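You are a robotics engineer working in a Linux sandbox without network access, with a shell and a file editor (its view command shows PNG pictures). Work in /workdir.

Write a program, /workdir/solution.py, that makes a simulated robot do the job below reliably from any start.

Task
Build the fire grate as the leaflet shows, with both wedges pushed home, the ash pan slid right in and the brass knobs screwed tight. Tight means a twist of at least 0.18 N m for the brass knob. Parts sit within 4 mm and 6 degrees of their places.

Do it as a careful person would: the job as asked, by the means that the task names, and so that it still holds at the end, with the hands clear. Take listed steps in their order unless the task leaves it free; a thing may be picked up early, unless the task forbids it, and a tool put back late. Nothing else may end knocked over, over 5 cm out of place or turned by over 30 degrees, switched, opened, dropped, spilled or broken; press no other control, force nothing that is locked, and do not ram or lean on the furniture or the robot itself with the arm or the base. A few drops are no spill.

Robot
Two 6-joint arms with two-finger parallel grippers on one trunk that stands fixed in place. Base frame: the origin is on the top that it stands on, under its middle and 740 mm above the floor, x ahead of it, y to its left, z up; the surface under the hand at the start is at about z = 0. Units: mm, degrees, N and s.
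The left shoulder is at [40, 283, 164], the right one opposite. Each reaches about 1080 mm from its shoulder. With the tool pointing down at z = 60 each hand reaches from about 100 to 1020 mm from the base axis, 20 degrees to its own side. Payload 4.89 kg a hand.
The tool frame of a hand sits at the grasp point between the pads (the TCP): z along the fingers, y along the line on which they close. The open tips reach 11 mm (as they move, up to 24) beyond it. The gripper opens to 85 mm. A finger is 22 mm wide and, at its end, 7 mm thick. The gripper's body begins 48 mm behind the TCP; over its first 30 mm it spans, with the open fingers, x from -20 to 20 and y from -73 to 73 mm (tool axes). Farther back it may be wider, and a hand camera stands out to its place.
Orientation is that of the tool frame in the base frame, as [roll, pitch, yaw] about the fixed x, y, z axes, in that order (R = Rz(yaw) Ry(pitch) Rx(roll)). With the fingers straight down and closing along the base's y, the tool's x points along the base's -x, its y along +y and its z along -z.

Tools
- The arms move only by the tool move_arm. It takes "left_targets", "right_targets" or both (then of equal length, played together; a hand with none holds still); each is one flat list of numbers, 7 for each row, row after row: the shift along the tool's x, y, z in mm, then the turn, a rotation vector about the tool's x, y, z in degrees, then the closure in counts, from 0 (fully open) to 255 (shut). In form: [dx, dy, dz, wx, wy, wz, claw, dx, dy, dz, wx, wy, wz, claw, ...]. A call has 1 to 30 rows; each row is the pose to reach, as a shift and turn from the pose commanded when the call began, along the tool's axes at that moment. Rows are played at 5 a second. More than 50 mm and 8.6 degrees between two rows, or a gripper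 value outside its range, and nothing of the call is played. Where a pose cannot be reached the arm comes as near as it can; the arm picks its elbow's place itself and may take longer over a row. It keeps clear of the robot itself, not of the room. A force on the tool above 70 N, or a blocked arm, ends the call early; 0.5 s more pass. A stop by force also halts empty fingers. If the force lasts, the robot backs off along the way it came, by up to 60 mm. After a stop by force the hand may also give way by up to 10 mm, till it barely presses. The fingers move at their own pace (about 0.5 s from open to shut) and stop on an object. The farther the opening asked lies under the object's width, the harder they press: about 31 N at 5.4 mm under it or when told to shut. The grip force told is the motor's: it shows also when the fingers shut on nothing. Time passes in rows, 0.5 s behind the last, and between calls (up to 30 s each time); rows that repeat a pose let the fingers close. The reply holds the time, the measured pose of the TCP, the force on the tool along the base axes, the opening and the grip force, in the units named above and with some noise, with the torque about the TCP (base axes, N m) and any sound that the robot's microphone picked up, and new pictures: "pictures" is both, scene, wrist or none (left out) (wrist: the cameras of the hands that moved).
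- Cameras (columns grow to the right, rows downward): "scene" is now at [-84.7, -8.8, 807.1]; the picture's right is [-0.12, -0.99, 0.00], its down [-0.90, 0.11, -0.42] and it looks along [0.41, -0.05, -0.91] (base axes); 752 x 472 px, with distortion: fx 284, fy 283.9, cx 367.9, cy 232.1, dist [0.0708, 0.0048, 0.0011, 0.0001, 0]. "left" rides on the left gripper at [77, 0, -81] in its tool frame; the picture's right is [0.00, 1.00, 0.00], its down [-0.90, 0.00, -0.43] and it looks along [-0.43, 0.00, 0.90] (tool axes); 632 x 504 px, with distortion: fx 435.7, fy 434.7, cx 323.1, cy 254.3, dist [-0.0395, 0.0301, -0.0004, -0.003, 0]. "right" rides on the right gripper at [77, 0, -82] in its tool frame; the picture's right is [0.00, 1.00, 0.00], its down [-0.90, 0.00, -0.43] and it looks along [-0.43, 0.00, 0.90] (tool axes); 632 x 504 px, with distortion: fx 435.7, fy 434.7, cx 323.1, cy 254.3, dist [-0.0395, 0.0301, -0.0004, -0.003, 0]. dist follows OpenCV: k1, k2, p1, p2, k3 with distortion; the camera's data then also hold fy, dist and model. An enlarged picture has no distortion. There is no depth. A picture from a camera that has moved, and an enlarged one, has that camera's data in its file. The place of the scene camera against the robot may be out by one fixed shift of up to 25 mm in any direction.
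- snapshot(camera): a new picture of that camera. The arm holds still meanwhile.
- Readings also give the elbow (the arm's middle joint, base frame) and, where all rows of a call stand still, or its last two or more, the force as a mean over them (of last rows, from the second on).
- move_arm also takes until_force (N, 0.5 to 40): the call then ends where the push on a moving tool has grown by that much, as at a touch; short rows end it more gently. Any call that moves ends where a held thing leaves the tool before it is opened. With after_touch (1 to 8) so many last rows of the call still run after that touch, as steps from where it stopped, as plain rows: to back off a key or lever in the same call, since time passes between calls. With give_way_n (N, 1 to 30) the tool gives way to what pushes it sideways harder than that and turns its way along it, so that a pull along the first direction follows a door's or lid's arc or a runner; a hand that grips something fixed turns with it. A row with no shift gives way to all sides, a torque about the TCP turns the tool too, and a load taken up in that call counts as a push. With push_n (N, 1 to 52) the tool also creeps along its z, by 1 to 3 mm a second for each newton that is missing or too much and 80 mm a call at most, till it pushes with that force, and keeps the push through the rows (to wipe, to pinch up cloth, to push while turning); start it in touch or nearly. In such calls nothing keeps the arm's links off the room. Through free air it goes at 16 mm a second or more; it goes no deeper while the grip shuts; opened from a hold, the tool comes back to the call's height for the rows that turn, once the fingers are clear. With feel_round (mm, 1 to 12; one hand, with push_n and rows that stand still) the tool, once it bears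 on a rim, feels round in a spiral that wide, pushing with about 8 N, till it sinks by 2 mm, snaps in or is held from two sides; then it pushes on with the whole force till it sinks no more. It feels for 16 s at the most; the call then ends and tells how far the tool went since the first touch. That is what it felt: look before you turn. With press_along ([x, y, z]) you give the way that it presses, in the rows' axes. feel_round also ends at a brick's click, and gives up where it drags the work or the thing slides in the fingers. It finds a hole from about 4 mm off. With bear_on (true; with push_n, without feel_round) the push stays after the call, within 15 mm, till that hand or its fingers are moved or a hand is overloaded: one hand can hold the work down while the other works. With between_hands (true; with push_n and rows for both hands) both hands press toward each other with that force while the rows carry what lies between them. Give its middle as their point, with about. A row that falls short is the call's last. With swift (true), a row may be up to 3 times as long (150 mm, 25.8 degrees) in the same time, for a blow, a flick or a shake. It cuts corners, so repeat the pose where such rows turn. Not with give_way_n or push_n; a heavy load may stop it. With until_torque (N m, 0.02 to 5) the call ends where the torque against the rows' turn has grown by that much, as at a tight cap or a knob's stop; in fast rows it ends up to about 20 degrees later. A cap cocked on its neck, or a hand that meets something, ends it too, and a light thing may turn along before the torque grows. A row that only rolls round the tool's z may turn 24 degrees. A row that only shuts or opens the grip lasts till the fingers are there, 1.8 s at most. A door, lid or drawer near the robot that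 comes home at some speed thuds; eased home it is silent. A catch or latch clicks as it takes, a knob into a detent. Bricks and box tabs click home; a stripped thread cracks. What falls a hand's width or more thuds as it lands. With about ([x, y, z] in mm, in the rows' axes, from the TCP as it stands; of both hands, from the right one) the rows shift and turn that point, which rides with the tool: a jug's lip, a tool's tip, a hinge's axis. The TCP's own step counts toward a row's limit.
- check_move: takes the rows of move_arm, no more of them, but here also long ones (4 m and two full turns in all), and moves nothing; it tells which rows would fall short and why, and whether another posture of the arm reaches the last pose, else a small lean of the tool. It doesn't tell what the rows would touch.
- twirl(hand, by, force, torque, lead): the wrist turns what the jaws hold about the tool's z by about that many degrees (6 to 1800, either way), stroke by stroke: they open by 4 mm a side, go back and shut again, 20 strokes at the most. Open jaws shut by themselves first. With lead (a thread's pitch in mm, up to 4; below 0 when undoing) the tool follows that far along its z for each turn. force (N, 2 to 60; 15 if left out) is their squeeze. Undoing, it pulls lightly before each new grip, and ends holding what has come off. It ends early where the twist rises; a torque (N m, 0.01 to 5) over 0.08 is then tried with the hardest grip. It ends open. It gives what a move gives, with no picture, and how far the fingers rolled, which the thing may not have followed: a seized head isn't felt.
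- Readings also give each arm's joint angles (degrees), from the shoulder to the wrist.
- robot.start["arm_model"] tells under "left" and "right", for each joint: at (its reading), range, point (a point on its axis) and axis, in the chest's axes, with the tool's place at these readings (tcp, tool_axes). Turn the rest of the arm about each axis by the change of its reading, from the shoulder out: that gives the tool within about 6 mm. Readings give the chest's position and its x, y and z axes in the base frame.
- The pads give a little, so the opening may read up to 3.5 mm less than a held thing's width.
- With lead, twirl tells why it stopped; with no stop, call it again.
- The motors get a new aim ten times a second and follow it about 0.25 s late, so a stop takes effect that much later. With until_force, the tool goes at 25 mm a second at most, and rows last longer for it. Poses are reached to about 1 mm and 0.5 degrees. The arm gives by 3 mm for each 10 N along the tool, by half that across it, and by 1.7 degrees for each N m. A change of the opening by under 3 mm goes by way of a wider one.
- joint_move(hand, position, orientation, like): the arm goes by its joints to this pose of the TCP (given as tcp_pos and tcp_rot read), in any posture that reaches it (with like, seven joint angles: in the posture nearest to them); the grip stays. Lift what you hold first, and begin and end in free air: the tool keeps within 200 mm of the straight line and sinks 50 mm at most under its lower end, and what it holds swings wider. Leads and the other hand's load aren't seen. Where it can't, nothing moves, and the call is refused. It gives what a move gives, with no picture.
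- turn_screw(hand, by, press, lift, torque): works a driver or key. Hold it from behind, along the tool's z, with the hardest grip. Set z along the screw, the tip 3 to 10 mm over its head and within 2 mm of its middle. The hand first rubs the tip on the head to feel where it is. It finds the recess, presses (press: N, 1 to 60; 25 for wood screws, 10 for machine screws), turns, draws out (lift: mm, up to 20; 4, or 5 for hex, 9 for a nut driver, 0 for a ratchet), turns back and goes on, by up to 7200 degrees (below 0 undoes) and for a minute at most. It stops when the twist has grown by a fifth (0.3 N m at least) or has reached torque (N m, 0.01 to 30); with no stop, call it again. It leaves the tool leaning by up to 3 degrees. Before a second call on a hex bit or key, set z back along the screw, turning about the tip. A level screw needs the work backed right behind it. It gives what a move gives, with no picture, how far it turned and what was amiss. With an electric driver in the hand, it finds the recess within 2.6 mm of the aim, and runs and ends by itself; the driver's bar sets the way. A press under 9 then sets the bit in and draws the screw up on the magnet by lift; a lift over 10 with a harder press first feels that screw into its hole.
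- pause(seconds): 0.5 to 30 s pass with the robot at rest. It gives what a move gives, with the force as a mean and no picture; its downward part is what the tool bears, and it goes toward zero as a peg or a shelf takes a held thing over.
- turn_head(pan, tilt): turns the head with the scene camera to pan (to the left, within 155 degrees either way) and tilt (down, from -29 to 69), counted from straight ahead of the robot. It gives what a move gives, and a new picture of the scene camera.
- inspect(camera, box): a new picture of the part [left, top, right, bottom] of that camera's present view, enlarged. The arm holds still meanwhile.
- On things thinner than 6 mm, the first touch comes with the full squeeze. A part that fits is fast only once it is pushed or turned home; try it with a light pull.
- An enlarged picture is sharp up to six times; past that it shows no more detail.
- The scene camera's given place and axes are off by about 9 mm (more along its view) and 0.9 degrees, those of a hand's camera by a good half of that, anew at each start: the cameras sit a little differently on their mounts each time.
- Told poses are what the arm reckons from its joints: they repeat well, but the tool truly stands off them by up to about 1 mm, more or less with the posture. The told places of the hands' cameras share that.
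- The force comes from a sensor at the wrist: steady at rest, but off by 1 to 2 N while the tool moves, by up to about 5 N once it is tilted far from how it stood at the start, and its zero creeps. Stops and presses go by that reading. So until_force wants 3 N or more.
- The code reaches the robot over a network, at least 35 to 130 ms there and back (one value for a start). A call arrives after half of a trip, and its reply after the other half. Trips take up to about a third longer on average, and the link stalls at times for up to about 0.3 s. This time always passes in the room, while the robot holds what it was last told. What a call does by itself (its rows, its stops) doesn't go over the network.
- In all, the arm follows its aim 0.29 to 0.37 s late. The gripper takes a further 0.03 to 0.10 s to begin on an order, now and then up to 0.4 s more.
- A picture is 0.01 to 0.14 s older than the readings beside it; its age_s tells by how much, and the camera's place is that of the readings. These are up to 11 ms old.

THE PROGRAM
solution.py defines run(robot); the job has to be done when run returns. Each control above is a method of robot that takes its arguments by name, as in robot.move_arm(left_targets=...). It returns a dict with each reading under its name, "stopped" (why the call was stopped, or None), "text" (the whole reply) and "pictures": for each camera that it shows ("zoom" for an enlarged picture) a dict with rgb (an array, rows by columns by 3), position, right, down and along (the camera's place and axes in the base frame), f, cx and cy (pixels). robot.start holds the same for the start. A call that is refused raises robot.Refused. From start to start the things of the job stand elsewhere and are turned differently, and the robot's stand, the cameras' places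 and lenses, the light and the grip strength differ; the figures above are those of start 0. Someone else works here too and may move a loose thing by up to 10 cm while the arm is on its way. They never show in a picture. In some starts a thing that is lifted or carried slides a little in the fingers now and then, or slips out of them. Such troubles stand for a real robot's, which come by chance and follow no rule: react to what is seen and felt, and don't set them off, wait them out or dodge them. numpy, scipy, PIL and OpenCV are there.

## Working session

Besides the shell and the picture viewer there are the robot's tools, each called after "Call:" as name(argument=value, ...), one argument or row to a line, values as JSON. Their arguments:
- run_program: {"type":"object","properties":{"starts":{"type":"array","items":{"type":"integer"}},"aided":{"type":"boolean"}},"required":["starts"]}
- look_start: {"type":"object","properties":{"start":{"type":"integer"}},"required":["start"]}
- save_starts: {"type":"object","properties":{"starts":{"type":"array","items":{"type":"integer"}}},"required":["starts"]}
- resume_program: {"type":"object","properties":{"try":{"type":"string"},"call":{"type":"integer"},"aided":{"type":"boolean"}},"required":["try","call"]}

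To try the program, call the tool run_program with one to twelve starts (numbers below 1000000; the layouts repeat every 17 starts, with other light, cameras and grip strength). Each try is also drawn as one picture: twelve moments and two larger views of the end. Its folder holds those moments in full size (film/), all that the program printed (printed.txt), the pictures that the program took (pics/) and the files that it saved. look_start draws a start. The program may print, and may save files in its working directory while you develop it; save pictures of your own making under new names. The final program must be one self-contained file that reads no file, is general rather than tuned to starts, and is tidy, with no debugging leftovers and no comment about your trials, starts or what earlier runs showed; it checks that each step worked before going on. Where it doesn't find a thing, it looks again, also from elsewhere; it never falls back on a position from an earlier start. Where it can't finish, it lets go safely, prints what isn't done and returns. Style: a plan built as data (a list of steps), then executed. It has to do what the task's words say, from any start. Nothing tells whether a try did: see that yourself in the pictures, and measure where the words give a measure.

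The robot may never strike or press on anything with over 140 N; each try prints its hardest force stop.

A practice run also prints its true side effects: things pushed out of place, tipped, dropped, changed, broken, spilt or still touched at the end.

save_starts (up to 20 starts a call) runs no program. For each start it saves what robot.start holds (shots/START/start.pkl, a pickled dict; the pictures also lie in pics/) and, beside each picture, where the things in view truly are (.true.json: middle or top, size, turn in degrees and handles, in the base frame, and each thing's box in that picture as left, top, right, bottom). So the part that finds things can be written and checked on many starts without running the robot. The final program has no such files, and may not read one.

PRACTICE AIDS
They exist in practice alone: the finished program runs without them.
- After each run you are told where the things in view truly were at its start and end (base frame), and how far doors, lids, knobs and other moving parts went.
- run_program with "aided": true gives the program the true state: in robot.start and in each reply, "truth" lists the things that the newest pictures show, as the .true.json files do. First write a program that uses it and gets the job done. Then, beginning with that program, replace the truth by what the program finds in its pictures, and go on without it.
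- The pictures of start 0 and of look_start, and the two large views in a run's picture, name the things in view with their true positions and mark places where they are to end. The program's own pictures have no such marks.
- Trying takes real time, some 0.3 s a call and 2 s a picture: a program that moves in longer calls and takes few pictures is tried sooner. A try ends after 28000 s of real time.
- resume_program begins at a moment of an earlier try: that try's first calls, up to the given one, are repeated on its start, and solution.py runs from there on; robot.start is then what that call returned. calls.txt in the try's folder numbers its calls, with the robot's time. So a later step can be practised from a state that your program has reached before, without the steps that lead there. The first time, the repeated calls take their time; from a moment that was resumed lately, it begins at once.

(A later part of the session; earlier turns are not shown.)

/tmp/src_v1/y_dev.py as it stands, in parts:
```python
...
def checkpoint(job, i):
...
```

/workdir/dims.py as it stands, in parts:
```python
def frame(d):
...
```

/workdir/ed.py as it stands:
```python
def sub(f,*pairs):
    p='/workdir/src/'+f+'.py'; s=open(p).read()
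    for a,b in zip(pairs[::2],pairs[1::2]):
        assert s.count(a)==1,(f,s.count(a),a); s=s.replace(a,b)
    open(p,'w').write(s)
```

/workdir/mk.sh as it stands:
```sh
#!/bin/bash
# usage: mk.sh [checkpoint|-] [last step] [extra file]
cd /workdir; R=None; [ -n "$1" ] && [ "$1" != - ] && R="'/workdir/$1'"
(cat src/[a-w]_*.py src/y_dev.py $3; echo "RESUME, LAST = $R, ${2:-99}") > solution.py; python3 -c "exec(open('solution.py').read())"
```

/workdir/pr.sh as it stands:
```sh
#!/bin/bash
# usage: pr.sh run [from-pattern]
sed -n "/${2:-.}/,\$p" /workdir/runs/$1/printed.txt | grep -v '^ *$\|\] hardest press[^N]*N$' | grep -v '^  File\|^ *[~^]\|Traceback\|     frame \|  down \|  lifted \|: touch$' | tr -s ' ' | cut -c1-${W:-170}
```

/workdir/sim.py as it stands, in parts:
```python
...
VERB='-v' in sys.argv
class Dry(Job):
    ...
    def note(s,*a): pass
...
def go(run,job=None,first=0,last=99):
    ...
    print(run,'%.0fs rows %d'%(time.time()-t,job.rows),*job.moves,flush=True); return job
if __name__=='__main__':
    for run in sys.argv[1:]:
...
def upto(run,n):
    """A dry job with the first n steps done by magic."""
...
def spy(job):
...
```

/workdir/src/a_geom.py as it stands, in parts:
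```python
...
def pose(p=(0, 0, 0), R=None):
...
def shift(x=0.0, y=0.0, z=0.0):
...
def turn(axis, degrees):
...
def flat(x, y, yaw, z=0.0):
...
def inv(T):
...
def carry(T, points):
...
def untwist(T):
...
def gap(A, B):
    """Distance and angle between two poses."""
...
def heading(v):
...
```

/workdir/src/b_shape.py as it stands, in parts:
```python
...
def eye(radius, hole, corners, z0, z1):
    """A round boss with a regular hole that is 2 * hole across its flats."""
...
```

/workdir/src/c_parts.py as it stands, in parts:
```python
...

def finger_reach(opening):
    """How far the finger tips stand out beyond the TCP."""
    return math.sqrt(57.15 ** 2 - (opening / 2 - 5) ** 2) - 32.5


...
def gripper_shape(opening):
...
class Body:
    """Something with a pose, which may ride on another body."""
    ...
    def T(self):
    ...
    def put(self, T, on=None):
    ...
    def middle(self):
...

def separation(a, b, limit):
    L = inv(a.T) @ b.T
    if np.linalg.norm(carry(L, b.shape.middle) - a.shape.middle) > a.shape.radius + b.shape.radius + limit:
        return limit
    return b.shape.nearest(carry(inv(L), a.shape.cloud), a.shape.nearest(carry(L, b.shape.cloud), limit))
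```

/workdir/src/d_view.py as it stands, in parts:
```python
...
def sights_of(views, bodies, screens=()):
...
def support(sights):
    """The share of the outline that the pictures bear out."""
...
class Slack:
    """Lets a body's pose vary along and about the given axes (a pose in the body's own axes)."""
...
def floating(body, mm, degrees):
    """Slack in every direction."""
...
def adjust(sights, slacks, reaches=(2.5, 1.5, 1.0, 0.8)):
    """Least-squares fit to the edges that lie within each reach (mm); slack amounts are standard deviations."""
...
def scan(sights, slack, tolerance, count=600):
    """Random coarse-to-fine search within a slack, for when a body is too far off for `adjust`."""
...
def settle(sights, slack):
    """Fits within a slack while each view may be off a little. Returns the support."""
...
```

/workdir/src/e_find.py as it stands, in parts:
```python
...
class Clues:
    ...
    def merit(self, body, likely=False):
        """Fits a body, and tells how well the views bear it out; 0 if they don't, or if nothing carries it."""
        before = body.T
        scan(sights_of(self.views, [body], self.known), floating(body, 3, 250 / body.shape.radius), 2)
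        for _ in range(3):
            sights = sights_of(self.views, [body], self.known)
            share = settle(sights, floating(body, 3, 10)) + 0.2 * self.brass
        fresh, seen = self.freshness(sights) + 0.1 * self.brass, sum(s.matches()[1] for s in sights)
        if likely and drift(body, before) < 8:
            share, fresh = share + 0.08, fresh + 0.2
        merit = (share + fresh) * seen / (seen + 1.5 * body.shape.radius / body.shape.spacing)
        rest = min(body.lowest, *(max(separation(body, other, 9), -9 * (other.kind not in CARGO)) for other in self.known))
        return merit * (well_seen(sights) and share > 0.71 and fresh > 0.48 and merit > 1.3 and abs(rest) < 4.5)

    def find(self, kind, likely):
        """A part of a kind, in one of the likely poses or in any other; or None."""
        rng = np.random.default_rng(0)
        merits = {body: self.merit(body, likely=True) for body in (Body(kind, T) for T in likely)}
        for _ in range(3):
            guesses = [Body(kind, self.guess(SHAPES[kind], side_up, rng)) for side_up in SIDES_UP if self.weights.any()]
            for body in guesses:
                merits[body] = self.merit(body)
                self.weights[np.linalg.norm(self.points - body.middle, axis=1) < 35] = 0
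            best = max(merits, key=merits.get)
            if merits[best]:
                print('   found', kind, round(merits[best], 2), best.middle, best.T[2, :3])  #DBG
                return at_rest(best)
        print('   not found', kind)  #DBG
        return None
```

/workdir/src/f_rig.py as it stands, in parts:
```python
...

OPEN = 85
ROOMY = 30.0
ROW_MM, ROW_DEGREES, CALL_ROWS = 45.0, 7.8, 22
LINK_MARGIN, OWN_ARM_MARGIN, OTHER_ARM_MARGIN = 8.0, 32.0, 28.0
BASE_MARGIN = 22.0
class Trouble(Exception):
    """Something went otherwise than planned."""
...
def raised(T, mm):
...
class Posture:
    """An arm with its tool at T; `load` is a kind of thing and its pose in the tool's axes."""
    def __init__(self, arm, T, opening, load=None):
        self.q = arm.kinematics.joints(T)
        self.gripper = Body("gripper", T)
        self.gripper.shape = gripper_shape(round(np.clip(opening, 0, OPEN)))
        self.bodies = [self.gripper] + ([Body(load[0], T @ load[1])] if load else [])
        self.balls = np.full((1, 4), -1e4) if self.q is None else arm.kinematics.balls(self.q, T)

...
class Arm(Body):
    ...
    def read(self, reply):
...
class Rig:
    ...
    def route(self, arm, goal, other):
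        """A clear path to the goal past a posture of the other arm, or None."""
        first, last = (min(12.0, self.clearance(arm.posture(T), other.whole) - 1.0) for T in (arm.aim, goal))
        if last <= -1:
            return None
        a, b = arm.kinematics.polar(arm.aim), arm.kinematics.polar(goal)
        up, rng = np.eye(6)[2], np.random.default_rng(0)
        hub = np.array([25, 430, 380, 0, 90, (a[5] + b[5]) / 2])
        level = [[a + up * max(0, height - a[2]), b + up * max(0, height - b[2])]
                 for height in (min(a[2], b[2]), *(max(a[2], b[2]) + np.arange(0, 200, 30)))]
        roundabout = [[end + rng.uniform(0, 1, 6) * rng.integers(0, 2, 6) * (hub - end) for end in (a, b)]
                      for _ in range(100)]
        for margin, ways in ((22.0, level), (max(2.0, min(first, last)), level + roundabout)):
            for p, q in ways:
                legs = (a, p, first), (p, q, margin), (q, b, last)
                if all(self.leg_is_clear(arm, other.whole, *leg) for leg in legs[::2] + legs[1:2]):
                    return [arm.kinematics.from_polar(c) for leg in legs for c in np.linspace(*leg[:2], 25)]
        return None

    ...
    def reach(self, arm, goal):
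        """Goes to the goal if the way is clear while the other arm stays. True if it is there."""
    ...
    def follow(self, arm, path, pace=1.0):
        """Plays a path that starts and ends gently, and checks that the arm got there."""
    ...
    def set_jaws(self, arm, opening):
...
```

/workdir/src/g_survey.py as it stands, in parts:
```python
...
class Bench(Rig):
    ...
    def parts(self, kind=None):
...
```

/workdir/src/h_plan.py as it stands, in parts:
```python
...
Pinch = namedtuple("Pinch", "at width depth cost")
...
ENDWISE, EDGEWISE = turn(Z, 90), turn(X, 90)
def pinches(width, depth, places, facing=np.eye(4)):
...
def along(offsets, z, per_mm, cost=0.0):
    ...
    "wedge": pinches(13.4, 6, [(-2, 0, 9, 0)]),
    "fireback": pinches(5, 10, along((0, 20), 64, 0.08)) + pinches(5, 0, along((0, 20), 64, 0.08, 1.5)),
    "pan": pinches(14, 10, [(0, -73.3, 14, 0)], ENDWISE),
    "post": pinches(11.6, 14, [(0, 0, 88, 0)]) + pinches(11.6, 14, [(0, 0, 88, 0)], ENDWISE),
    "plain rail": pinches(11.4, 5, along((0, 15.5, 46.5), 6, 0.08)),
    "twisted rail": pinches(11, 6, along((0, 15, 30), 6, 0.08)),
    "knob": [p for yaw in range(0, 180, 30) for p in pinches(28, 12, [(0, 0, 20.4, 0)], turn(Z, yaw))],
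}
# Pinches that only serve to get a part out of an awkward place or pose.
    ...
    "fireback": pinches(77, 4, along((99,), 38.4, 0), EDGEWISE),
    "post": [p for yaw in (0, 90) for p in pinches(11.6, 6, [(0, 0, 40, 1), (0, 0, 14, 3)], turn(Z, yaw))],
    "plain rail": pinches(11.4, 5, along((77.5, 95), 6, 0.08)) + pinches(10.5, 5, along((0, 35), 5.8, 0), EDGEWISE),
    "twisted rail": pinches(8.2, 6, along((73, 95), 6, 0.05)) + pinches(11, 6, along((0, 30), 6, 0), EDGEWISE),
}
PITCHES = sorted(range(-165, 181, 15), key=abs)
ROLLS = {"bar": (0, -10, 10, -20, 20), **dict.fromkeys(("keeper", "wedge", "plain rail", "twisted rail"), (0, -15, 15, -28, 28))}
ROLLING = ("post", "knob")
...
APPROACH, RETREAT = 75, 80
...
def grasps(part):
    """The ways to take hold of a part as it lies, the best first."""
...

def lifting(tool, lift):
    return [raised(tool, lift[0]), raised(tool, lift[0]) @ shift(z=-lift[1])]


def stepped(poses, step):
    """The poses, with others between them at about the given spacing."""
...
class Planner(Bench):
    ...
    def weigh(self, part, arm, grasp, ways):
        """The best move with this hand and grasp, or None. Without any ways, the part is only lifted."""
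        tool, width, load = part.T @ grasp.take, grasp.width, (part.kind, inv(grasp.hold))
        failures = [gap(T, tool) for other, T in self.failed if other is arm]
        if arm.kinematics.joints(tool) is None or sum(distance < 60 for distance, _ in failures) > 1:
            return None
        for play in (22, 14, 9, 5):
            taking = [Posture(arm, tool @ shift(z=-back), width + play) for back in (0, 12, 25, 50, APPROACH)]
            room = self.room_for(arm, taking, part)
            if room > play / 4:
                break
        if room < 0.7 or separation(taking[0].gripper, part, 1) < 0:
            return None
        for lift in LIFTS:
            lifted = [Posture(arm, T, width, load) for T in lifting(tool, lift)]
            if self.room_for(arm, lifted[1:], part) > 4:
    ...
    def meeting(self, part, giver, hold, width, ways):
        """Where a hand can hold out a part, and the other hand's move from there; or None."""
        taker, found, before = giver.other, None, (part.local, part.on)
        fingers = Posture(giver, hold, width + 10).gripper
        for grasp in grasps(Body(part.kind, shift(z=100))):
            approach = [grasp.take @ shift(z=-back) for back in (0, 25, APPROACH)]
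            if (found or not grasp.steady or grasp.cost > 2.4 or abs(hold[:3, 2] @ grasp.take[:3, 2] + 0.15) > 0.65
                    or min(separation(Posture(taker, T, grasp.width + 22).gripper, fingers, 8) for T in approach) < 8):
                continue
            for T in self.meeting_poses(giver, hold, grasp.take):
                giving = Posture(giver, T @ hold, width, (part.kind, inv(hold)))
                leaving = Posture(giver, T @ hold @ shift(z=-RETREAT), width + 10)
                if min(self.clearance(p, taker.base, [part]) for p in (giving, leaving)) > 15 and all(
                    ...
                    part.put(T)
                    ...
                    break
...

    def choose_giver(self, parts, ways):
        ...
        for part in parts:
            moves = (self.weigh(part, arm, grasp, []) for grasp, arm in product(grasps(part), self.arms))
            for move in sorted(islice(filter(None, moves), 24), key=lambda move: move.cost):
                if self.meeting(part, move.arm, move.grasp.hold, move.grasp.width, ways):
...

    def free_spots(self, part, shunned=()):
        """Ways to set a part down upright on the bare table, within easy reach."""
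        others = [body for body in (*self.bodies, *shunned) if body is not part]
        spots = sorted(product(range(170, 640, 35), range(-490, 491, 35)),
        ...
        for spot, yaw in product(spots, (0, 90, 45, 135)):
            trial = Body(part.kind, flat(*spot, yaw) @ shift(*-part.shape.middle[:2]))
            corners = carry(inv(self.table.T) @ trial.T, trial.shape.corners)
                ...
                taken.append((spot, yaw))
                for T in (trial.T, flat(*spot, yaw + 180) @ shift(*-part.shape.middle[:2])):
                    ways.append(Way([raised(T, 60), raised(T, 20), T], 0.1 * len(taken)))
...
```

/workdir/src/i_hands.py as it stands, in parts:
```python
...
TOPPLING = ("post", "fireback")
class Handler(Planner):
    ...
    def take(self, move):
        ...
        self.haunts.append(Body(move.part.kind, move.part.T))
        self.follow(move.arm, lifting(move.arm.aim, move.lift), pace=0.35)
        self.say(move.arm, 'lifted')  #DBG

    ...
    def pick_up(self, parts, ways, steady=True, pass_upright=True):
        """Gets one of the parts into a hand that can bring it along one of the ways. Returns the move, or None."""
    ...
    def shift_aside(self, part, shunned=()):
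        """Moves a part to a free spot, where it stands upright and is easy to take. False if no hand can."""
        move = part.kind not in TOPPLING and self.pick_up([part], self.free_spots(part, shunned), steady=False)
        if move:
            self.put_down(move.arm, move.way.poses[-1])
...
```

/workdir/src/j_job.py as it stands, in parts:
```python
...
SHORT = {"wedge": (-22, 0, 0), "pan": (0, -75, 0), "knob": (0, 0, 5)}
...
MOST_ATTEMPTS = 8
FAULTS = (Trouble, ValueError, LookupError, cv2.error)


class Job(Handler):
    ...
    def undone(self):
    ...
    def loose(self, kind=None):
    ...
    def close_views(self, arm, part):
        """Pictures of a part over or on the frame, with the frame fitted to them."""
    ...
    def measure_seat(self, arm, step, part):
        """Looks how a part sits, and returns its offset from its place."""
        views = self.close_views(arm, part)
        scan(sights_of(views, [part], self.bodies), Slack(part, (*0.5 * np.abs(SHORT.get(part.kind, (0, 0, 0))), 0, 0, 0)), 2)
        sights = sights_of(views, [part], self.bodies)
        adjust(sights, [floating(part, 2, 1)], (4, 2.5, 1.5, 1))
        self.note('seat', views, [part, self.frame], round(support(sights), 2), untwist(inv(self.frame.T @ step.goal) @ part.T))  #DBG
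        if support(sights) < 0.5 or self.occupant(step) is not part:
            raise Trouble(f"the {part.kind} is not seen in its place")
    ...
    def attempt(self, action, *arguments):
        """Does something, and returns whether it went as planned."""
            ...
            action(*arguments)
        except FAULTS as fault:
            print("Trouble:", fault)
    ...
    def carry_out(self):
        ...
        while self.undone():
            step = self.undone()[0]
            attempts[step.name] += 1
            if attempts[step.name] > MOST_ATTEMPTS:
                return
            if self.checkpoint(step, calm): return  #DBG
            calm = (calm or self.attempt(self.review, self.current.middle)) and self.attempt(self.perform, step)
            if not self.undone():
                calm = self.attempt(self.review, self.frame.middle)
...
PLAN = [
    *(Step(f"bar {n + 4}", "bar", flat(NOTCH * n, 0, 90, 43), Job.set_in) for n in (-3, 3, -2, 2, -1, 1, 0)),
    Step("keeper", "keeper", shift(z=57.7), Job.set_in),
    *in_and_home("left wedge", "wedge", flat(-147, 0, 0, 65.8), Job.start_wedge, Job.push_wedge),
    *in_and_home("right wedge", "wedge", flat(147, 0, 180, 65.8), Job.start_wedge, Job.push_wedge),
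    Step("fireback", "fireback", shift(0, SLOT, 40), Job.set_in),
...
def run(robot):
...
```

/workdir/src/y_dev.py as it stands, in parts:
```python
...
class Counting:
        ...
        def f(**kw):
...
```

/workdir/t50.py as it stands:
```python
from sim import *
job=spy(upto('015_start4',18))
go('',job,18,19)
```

View /workdir/v/a.png

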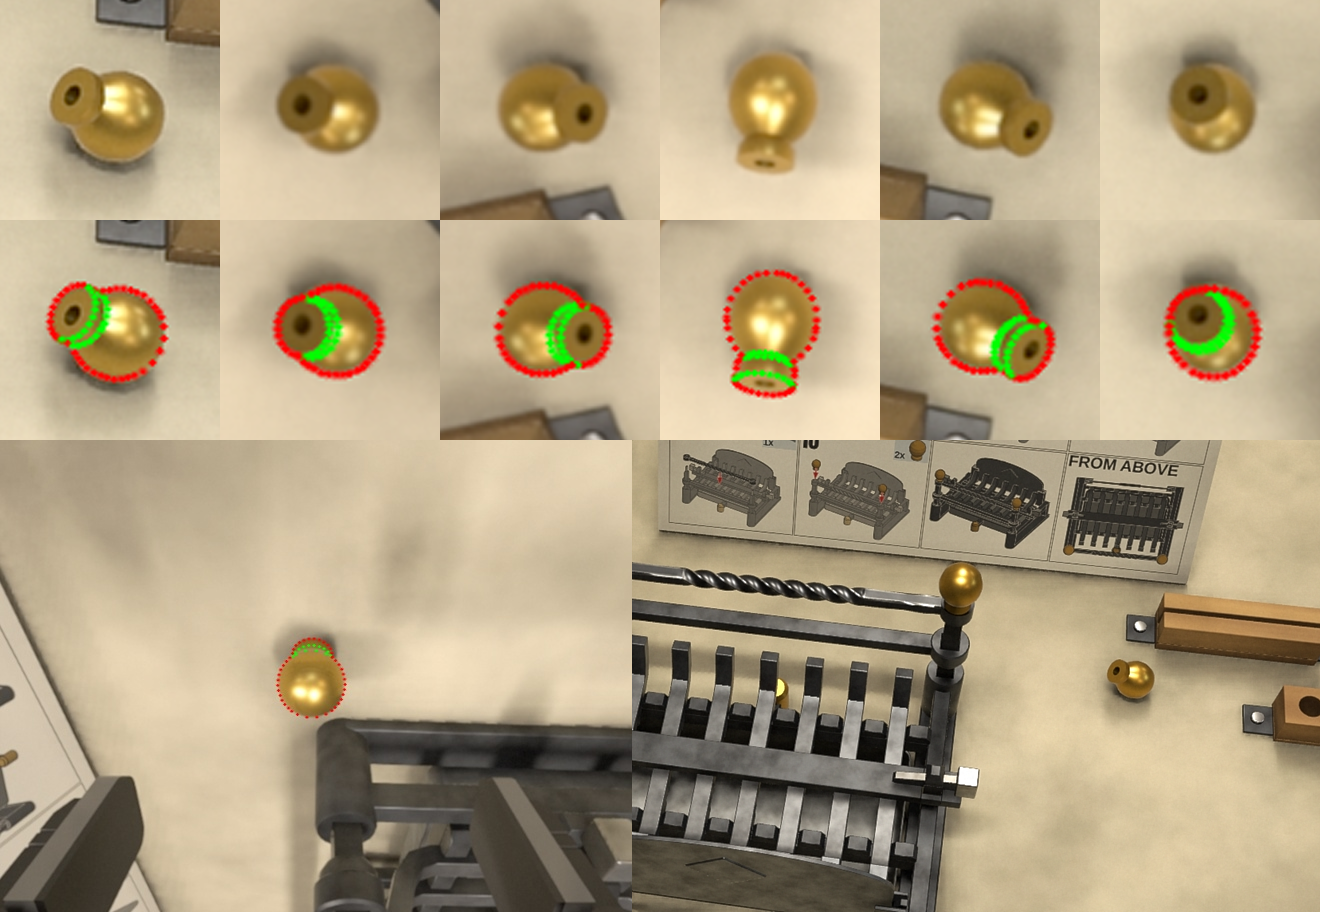

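```bash
cd /workdir && python3 - <<'E'
from ed import sub
sub('h_plan','''    "knob": [p for yaw in range(0, 180, 30) for p in pinches(28, 12, [(0, 0, 20.4, 0)], turn(Z, yaw))],
''','''    "knob": [Pinch(flat(0, 0, yaw, 20.4), 28, depth, cost) for yaw in range(0, 180, 30) for depth, cost in ((12, 0), (7, 2))],
''','''along((0, 30), 6, 0), EDGEWISE),
''','''along((0, 30), 6, 0), EDGEWISE),
    "knob": [Pinch(flat(0, 0, yaw, -4), 17.8, 7, 0) for yaw in range(0, 180, 30)],
''','''        for play in (22, 14, 9, 5):
''','''        if separation(Posture(arm, part.T @ grasp.hold, width + 2).gripper, part, 1) < 0:
            return None
        for play in (22, 14, 9, 5):
''','fingers, 8) for T in approach) < 8)','fingers, 5) for T in approach) < 4.5)',
'''            moves = (self.weigh(part, arm, grasp, []) for grasp, arm in product(grasps(part), self.arms))
''','''            moves = (self.weigh(part, arm, grasp, []) for grasp in grasps(part)
                     if any(second_grasps(part.kind, grasp.hold, grasp.width)) for arm in self.arms)
''')
s=open('src/h_plan.py').read()
a=s.index('        fingers = Posture(giver, hold'); b=s.index('            for T in self.meeting_poses')
s=s[:a]+'''        for grasp in takewhile(lambda _: not found, second_grasps(part.kind, hold, width)):
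            approach = [grasp.take @ shift(z=-back) for back in (0, 25, APPROACH)]
'''+s[b:]
s=s.replace('def lifting(','''def second_grasps(kind, hold, width):
    """The good grasps that are left for the other hand while one holds a part."""
    fingers = gripper(hold, width + 10)
    for grasp in free_grasps(kind):
        if -0.8 < hold[:3, 2] @ grasp.take[:3, 2] < 0.5 and all(
                separation(gripper(grasp.take @ shift(z=-back), grasp.width + play), fingers, 5) > 4.5
                for back, play in ((0, 0), (0, 22), (25, 22), (APPROACH, 22))):
            yield grasp


@lru_cache(maxsize=None)
def free_grasps(kind):
    return [grasp for grasp in grasps(Body(kind, shift(z=100))) if grasp.steady and grasp.cost < 2.4]


def lifting(''').replace('Posture(arm, part.T @ grasp.hold, width + 2).gripper','gripper(part.T @ grasp.hold, width + 2)')
open('src/h_plan.py','w').write(s)
sub('c_parts','def separation(','''def gripper(T, opening):
    body = Body("gripper", T)
    body.shape = gripper_shape(round(np.clip(opening, 0, OPEN)))
    return body


def separation(''','def finger_reach','OPEN = 85\n\n\ndef finger_reach')
sub('c_parts',')}\n\n\nOPEN',')}\nOPEN')
sub('f_rig','OPEN = 85\n','','''        self.gripper = Body("gripper", T)
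        self.gripper.shape = gripper_shape(round(np.clip(opening, 0, OPEN)))
''','''        self.gripper = gripper(T, opening)
''','''(hub - end) for end in (a, b)]
                      for _ in range(100)]''','''(hub - end)
                       + rng.normal(size=6) * (8, 50, 40, 0, 0, 25) * n / 100 for end in (a, b)] for n in range(150)]''')
sub('i_hands','''        self.follow(move.arm, lifting(move.arm.aim, move.lift), pace=0.35)
''','''        stopped = self.play(move.arm, stepped([move.arm.aim, *lifting(move.arm.aim, move.lift)], 6), until_force=16)["stopped"]
        if stopped:
            raise Trouble(f"the {move.part.kind} did not come up ({stopped})")
''')
sub('e_find','''        before = body.T
        scan(sights_of(self.views, [body], self.known), floating(''','''        before, slack = body.T, sliding if likely else floating
        scan(sights_of(self.views, [body], self.known), slack(''','settle(sights, floating(body, 3, 10))','settle(sights, slack(body, 3, 10))',
'''{body: self.merit(body, likely=True) for body in (Body(kind, T) for T in likely)}''','''{body: self.merit(body, level) for level in (True, False) for body in (Body(kind, T) for T in likely)}''')
sub('j_job','''        views = self.close_views(arm, part)
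        scan(sights_of(views, [part], self.bodies), Slack(part, (*0.5 * np.abs(SHORT.get(part.kind, (0, 0, 0))), 0, 0, 0)), 2)
        sights = sights_of(views, [part], self.bodies)
        adjust(sights, [floating(part, 2, 1)], (4, 2.5, 1.5, 1))
        self.note('seat', views, [part, self.frame], round(support(sights), 2), untwist(inv(self.frame.T @ step.goal) @ part.T))  #DBG
        if support(sights) < 0.5 or''','''        views, fits, short = self.close_views(arm, part), [], np.abs(SHORT.get(part.kind, (0, 0, 0)))
        scan(sights_of(views, [part], self.bodies), Slack(part, (*short / 2, 0, 0, 0)), 2)
        L, rises = inv(step.goal) @ part.local, short[2] > 0
        for seated in (False, True):
            part.local = step.goal @ (flat(*L[:2, 3], heading(L[:3, 0]), rises * L[2, 3]) if seated else L)
            sights = sights_of(views, [part], self.bodies)
            adjust(sights, [Slack(part, (2, 2, 2 * rises, 0, 0, 1)) if seated else floating(part, 2, 1)], (4, 2.5, 1.5, 1))
            fits.append((support(sights) + 0.07 * seated, seated, part.local))
        share, _, part.local = max(fits)
        self.note('seat', views, [part, self.frame], [round(f[0], 2) for f in fits], untwist(inv(self.frame.T @ step.goal) @ part.T))  #DBG
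        if share < 0.55 or''',
'''            step = self.undone()[0]
            attempts[step.name] += 1
            if attempts[step.name] > MOST_ATTEMPTS:
                return
            if self.checkpoint(step, calm): return  #DBG
            calm = (calm or self.attempt(self.review, self.current.middle)) and self.attempt(self.perform, step)
''','''            if self.checkpoint(self.undone()[0], calm): return  #DBG
            calm = calm or self.attempt(self.review, self.current.middle)
            step = self.undone()[0]
            attempts[step.name] += 1
            if attempts[step.name] > MOST_ATTEMPTS:
                return
            calm = calm and self.attempt(self.perform, step)
''','FAULTS = (Trouble, ValueError, LookupError, cv2.error)\n','','except FAULTS as fault','except Exception as fault')
E
cat > stress.py <<'E'
"""python3 stress.py seed n kind... : dry recoveries from random resting poses near where the part was"""
from sim import *
RUNS=['010_start%d'%i for i in (1,2,3,5,10,12)]+['015_start%d'%i for i in (4,14)]+['017_start%d'%i for i in (0,6,8,13)]
RUNS+=[os.path.basename(os.path.dirname(f)) for s in (7,9,11,15,16) for f in sorted(glob.glob(f'runs/*_start{s}/ck00.pkl'))[-1:]]
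REST={'knob':lambda r:turn(X,r.uniform(77,180)),'post':lambda r:turn(Y,r.choice([84,95]))@turn(Z,90*r.integers(4)),'wedge':lambda r:[turn(X,90),turn(X,-90),turn(Y,15)@turn(X,180)][r.integers(3)],
 'fireback':lambda r:turn(X,r.choice([90,-90])),'bar':lambda r:turn(X,r.choice([90,-90,0])),'keeper':lambda r:np.eye(4),'pan':lambda r:np.eye(4),'plain rail':lambda r:np.eye(4),'twisted rail':lambda r:np.eye(4)}
def case(kind,seed):
    r=np.random.default_rng(seed); run=RUNS[seed%12 if seed<1000 else seed%len(RUNS)]; i=r.choice([i for i,s in enumerate(PLAN) if s.kind==kind and not s.finishing][-2:])
    job=upto(run,i); parts=job.loose(kind); p=parts[0]
    for o in parts[1:]: job.bodies.remove(o)
    c=p.middle
    while True:
        m=c+(job.frame.middle-c)*r.uniform(0,.5)+r.normal(size=3)*50
        p.put(flat(*m[:2],r.uniform(0,360))@REST[kind](r)@pose(-p.shape.middle)); p.put(raised(p.T,-p.lowest)); C=carry(p.T,p.shape.cloud)
        if all(separation(p,b,3)>1 for b in job.bodies if b is not p) and np.any(np.abs(carry(inv(job.frame.T),p.middle)[:2])>(135,100)) and np.all(np.abs(carry(inv(job.table.T),C)[:,:2])<(400,600)) and cdist(C[:,:2],[(60,420),(60,-420)]).min()>80: break
    return job,i,'%s %d %s %s up %s'%(kind,seed,run[9:],p.middle[:2].round(),p.T[2,:3])
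if __name__=='__main__':
    A=[a for a in sys.argv[1:] if a!='-v']
    for kind in A[2:]:
        for seed in range(int(A[0]),int(A[0])+int(A[1])):
            job,i,name=case(kind,seed); go(name,spy(job) if VERB else job,i,i+1)
E
sed -i "s/job.moves.append('FAIL %s: %r @%s'%(st.name,e,.*$/job.moves.append('FAIL %s @%s'%(e,'\/'.join(f.name for f in traceback.extract_tb(e.__traceback__)[3:]))); break/" sim.py
python3 t50.py | cut -c1-200; (timeout 550 python3 stress.py 0 8 knob wedge > v/a.txt 2>&1 & timeout 550 python3 stress.py 0 8 post fireback > v/b.txt 2>&1; wait); cat v/a.txt v/b.txt | tr -s ' ' | cut -c1-170
```

```text
 7s rows 230 twR11 twR1
knob 0 1 [ 357. -167.] up [ 0. 0.3 -1. ] 3s rows 233 knR2 knL2
knob 1 2 [ 427. -103.] up [ 0. 0.3 -1. ] 3s rows 207 knR3 knL1
knob 2 3 [ 363. -356.] up [ 0. 1. -0.1] 3s rows 205 knR1 knL3
knob 3 5 [ 430. -125.] up [ 0. 0.8 -0.6] 3s rows 197 knR1 knL1
knob 4 10 [528. -33.] up [ 0. 0.3 -0.9] 13s rows 0 FAIL no hand can bring the knob to its place @lower/fetch
knob 5 12 [ 486. -145.] up [ 0. 0.8 -0.5] 2s rows 228 knR1 knL2
knob 6 4 [ 287. -218.] up [ 0. 0.5 -0.8] 11s rows 196 knR2 knL4
knob 7 14 [ 318. -120.] up [ 0. 0.8 -0.6] 3s rows 204 knR2 knL1
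wedge 0 1 [ 355. -183.] up [ 0. -1. 0.] 2s rows 225 weR2 weL3
wedge 1 2 [ 365. -168.] up [ 0. -1. 0.] 1s rows 190 weR2 weL2
wedge 2 3 [ 373. -448.] up [0. 1. 0.] 2s rows 271 weR3 weL2
wedge 3 5 [ 340. -142.] up [0. 1. 0.] 2s rows 255 weR2 weL4
wedge 4 10 [ 447. -160.] up [0. 1. 0.] 2s rows 285 weR2 weL3
wedge 5 12 [ 372. -129.] up [-0.3 0. -1. ] 2s rows 265 weR5 weL2
wedge 6 4 [ 214. -262.] up [ 0. -1. 0.] 2s rows 233 weR5 weL3
wedge 7 14 [ 413. -126.] up [ 0. -1. 0.] 2s rows 219 weR5 weL1
post 0 1 [ 405. -146.] up [ 0. -1. -0.1] 13s rows 292 knR3 knR1 knR1 knR1 FAIL no hand can bring the post to its place @lower/fetch
post 1 2 [ 350. -201.] up [-1. 0. 0.1] 1s rows 156 poR4
post 2 3 [ 457. -323.] up [-0. 1. 0.1] 2s rows 209 knR1 poR2
post 3 5 [ 392. -175.] up [-1. 0. -0.1] 7s rows 186 poR2 poL1
post 4 10 [ 399. -266.] up [1. 0. 0.1] 0s rows 127 poR2
post 5 12 [ 480. -273.] up [-0. 1. 0.1] 3s rows 88 knR1 FAIL no hand can bring the post to its place @lower/fetch
post 6 4 [ 410. -168.] up [ 1. 0. -0.1] 3s rows 212 poR5 poL3
post 7 14 [ 419. -191.] up [ 0. -1. -0.1] 0s rows 139 poR3
fireback 0 1 [ 284. -232.] up [ 0. -1. 0.] 2s rows 205 fiL8 fiR1
fireback 1 2 [ 377. -289.] up [0. 1. 0.] 1s rows 203 fiR2 fiL1
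fireback 2 3 [ 617. -437.] up [0. 1. 0.] 2s rows 203 fiR2 fiL1
fireback 3 5 [ 325. -162.] up [ 0. -1. 0.] 1s rows 206 fiR2 fiL1
fireback 4 10 [ 549. -392.] up [ 0. -1. 0.] 1s rows 200 fiR2 fiL1
fireback 5 12 [ 378. -217.] up [0. 1. 0.] 6s rows 322 knR1 fiR7 fiL1
fireback 6 4 [ 368. -254.] up [0. 1. 0.] 2s rows 244 fiR2 fiL1
fireback 7 14 [ 387. -237.] up [0. 1. 0.] 1s rows 188 fiR2 fiL1
```

```bash
cd /workdir && cat > t52.py <<'E'
from stress import *
def top(job,p,r=220):
    im=np.full((2*r,2*r,3),255,np.uint8); c=p.middle
    for b in sorted(job.bodies,key=lambda b:b is p):
        for s in b.shape.solids:
            q=(r-(carry(b.T,s)-c)[:,1::-1]).round().astype(np.int32); cv2.polylines(im,[cv2.convexHull(q)],True,(0,0,255) if b is p else (90,90,90))
    return im
if __name__=='__main__':
  ims=[]
  for a in sys.argv[1:]:
    kind,seed=a.split(':'); job,i,name=case(kind,int(seed)); p=job.loose(kind)[0]; ims.append(top(job,p)); C=Counter(); job.step=PLAN[i]
    for g in grasps(p):
        for arm in job.arms:
            w=min((why(job,Posture(arm,p.T@g.take@shift(z=-b),g.width+5),arm.other.base,[p]) for b in (0,25,75)),key=lambda s:-99 if s=='reach' else float(s.split(':')[1]))
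            if w=='reach' or float(w.split(':')[1])<1: C[w.split(':')[0]]+=1
            else: C['ok',g.steady,bool(job.weigh(p,arm,g,[])),any(second_grasps(kind,g.hold,g.width))]+=1
    print(name,C)
  cv2.imwrite('v/a.png',np.hstack(ims))
E
python3 t52.py knob:4 post:0 post:5
```

```text
knob 4 10 [528. -33.] up [ 0.   0.3 -0.9] Counter({'fireback4': 165, 'frame2': 121, 'leaflet1': 81, 'reach': 24, 'link-twisted rail11': 16, 'bar13': 14, ('ok', False, True, False): 12, 'bar15': 12, 'link-leaflet1': 10, 'link-post7': 8, 'link-knob19': 4, 'wrist': 1})
post 0 1 [ 405. -146.] up [ 0.  -1.  -0.1] Counter({'frame2': 40, 'fireback4': 8, 'wedge22': 8, 'keeper9': 8, 'leaflet1': 4, 'knob20': 4})
post 5 12 [ 480. -273.] up [-0.   1.   0.1] Counter({'post holder5': 38, 'fireback holder3': 20, 'reach': 10, 'link-fireback4': 4})
```

View /workdir/v/a.png

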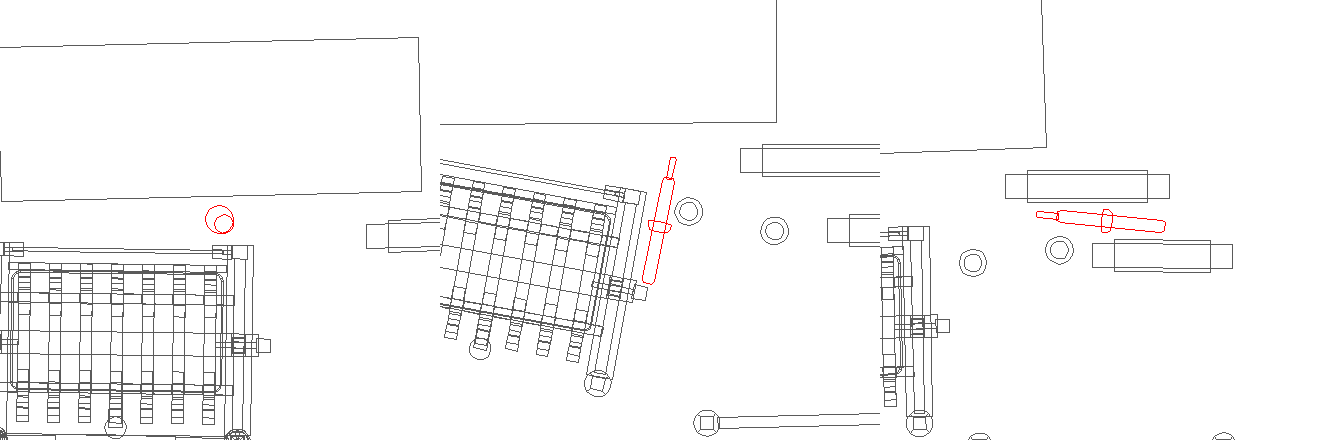

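```bash
cd /workdir && python3 - <<'E'
from ed import sub
sub('h_plan','''    def free_spots(self, part, shunned=()):
        """Ways to set a part down upright on the bare table, within easy reach."""
''','''    def free_spots(self, part, shunned=(), upright=True):
        """Ways to set a part down on the bare table, within easy reach; upright, or else as it lies."""
        rest = (np.eye(4) if upright else pose(R=part.T[:3, :3])) @ pose(-part.shape.middle)
        rest = raised(rest, -Body(part.kind, rest).lowest)
''','flat(*spot, yaw) @ shift(*-part.shape.middle[:2]))','flat(*spot, yaw) @ rest)','flat(*spot, yaw + 180) @ shift(*-part.shape.middle[:2]))','flat(*spot, yaw + 180) @ rest)',
'''    "post": [p for yaw in (0, 90) for p in pinches(11.6, 6, [(0, 0, 40, 1), (0, 0, 14, 3)], turn(Z, yaw))],
''','''    "post": [Pinch(flat(0, 0, yaw, z), width, 5, cost) for yaw in (0, 90)
             for z, width, cost in ((40, 11.6, 1), (75, 11.6, 1), (14, 11.6, 3), (121, 5.8, 4))],
''','("keeper", "wedge", "plain rail"','("keeper", "wedge", "post", "plain rail"')
sub('i_hands','''        """Moves a part to a free spot, where it stands upright and is easy to take. False if no hand can."""
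        move = part.kind not in TOPPLING and self.pick_up([part], self.free_spots(part, shunned), steady=False)
''','''        """Moves a part to a free spot where it is easy to take, upright if that can be done. False if no hand can."""
        move = part.kind not in TOPPLING and self.pick_up([part], self.free_spots(part, shunned), steady=False)
        if not move and part.T[2, 2] < 0.9:
            move = self.pick_up([part], self.free_spots(part, shunned, upright=False), steady=False)
''')
E
cat > src/x9.py <<'E'
DROPS = {}
def experiment(job):
    """Dev only: opens the fingers part-way through the first carry of chosen steps."""
    follow = Job.follow; rng = np.random.default_rng(job.robot.n)
    def dropping(self, arm, path, pace=1.0):
        name = self.undone()[0].name if self.undone() else ''
        if arm.held and len(path) > 20 and DROPS.get(name):
            share = DROPS.pop(name); d = np.cumsum([0] + [gap(A, B)[0] for A, B in zip(path, path[1:])])
            follow(self, arm, path[:max(2, int(np.searchsorted(d, share * d[-1])))])
            self.set_jaws(arm, float(arm.opening) + 5); self.set_jaws(arm, 0)
            raise Trouble('DEV drop at %s' % arm.held.middle)
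        return follow(self, arm, path, pace)
    Job.follow = dropping
E
(python3 stress.py 4 1 knob &  python3 stress.py 0 1 post; python3 stress.py 5 1 post; wait) | cut -c1-170; ./mk.sh runs/017_start13/ck21_540.pkl
```

```text
post 0 1 [ 405. -146.] up [ 0.  -1.  -0.1] 11s rows 241 poR6 poL2
knob 4 10 [528. -33.] up [ 0.   0.3 -0.9] 12s rows 313 knR3 knR2 knL1
post 5 12 [ 480. -273.] up [-0.   1.   0.1] 19s rows 88 knR1 FAIL no hand can bring the post to its place @lower/fetch
```

Call:
resume_program(
  try="017_start13",
  call=540,
  aided=true,
)

```text
start 13: the program ran to its end; ended at 1465 s after 88 calls; force stops 0; side effects: none; picture: runs/018_start13/film.png
truly, at the start (base frame, mm): grate frame middle [334.0, 83.0, 44.0], turned 89.0 degrees; grate bar middle [157.0, 180.0, 20.0], turned -122.0 degrees; grate bar middle [282.0, 408.0, 20.0], turned -6.0 degrees; grate bar middle [332.0, 508.0, 20.0], turned -51.0 degrees; grate bar middle [286.0, 342.0, 20.0], turned -1.0 degrees; grate bar middle [265.0, 291.0, 20.0], turned -4.0 degrees; grate bar middle [509.0, 147.0, 20.0], turned -103.0 degrees; grate bar middle [129.0, -6.0, 20.0], turned 91.0 degrees; flat keeper middle [307.0, -265.0, 4.0], turned -89.0 degrees; bright wedge middle [380.0, -150.0, 9.0], turned -107.0 degrees; front post middle [445.0, -306.0, 69.0], turned -90.0 degrees; bright wedge middle [386.0, -313.0, 9.0], turned -104.0 degrees; front post middle [445.0, -364.0, 69.0], turned -90.0 degrees; plain rail middle [257.0, -262.0, 6.0], turned -88.0 degrees; twisted rail middle [135.0, -222.0, 6.0], turned 119.0 degrees; arched fireback middle [515.0, -260.0, 54.0], turned -90.0 degrees
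truly, at the end (base frame, mm): grate frame middle [334.0, 83.0, 44.0], turned 89.0 degrees; grate bar middle [327.0, -11.0, 63.0], turned 179.0 degrees; grate bar middle [328.0, 51.0, 63.0], turned -1.0 degrees; grate bar middle [330.0, 176.0, 63.0], turned 179.0 degrees; grate bar middle [329.0, 144.0, 63.0], turned -1.0 degrees; grate bar middle [329.0, 114.0, 63.0], turned -1.0 degrees; grate bar middle [328.0, 20.0, 63.0], turned 179.0 degrees; grate bar middle [328.0, 83.0, 63.0], turned 179.0 degrees; flat keeper middle [329.0, 83.0, 62.0], turned -91.0 degrees; bright wedge middle [327.0, -40.0, 75.0], turned -91.0 degrees; front post middle [424.0, -41.0, 83.0], turned -93.0 degrees; bright wedge middle [330.0, 205.0, 75.0], turned 89.0 degrees; front post middle [427.0, 203.0, 83.0], turned -94.0 degrees; plain rail middle [425.0, 81.0, 86.0], turned -91.0 degrees; twisted rail middle [425.0, 81.0, 132.0], turned 90.0 degrees; arched fireback middle [236.0, 84.0, 86.0], turned 89.0 degrees
```

```bash
cd /workdir; ./pr.sh $(ls runs | tail -1) | head -50
```

```text
 doubt knob [440. -92. 17.] 0.0 0.0
 found knob 2.15 [ 460.5 -180.7 13.9] [ 0.4 0.7 -0.6]
CK 21 right knob in call 557 t 1168.5 cpu 6
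 move knob [ 459. -167. 26.] right at [ 15.2 0. -12.8] z [-0.4 -0.8 0.5] open 39.8 cost 1.1
 look 559 0.87 [-0. -0.1 -0.2 -0.2 -0.4 0.3]
 move knob [ 460. -170. 86.] left at [ 0. 0. 32.3] z [ 0. 0. -1.] open 50 cost 0.9
 grip 569 [0.93, 0.89] [-0.4 0.2 0.2 -0.1 -0.7 0.1]
 grip 581 [0.94, 0.88] [-0. 0.4 -1.3 -0.3 -0. 0. ]
 lean [ 0.1 -0.4] -0.05
 in 584 [-0.5 0.3 -6.1 0.4 0.2 0. ] F [-0.5 0.4 0.9] M [-8. -7. 3.] w 27.3
 [585] fingers rolled: 540.0 strokes: 5
 seat 591 [0.94, 1.02] [ 0.1 -0.1 4.3 -0. 0. 0. ]
CK 22 right knob home call 592 t 1276.7 cpu 9
 move knob [427. 203. 142.] left at [ 0. 0. 32.3] z [ 0. 0. -1.] open 50 cost 0.7
 seat 598 [0.95, 1.02] [ 0.1 -0.2 4. 0. 0. 0. ]
 [602] fingers rolled: 1150.0 strokes: 7
 [603] fingers rolled: 483.0 strokes: 5 stopped: the twist at the wrist rose to the torque asked for
 [604] fingers rolled: 0.0 strokes: 2 stopped: the twist at the wrist rose to the torque asked for
 seat 610 [0.89, 0.96] [ 0.3 -0.2 -0.2 -0. 0. -0.1]
undone []
```

```bash
cd /workdir && cat > src/x10.py <<'E'
MOST_ATTEMPTS = 5
_base = experiment
def experiment(job):
    rng = np.random.default_rng(int(abs(job.frame.T[0, 3]) * 1000))
    names = [rng.choice(['left wedge in', 'right wedge in', 'keeper']), rng.choice(['fireback', 'fireback', 'ash pan in']), rng.choice(['left post', 'right post', 'left post', 'twisted rail']), rng.choice(['left knob in', 'plain rail', '', ''])]
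    DROPS.update({str(n): round(rng.uniform(0.1, 0.6), 2) for n in names}); print('DROPS', DROPS)
    _base(job)
    for _ in range(2):
        job.carry_out()
        if not job.undone() or job.undone()[0].kind not in ('wedge', 'fireback', 'pan'): break
        s = job.undone()[0]; print('Not done: SKIP', s.name); job.plan = [p for p in job.plan if p.goal is not s.goal]
        job.lost = []; job.attempt(job.review, job.frame.middle)
    print('Not done', [s.name for s in job.undone()][:2]); job.plan = []
E
./mk.sh - 99 "src/x9.py src/x10.py"
```

```text
(no output)
```

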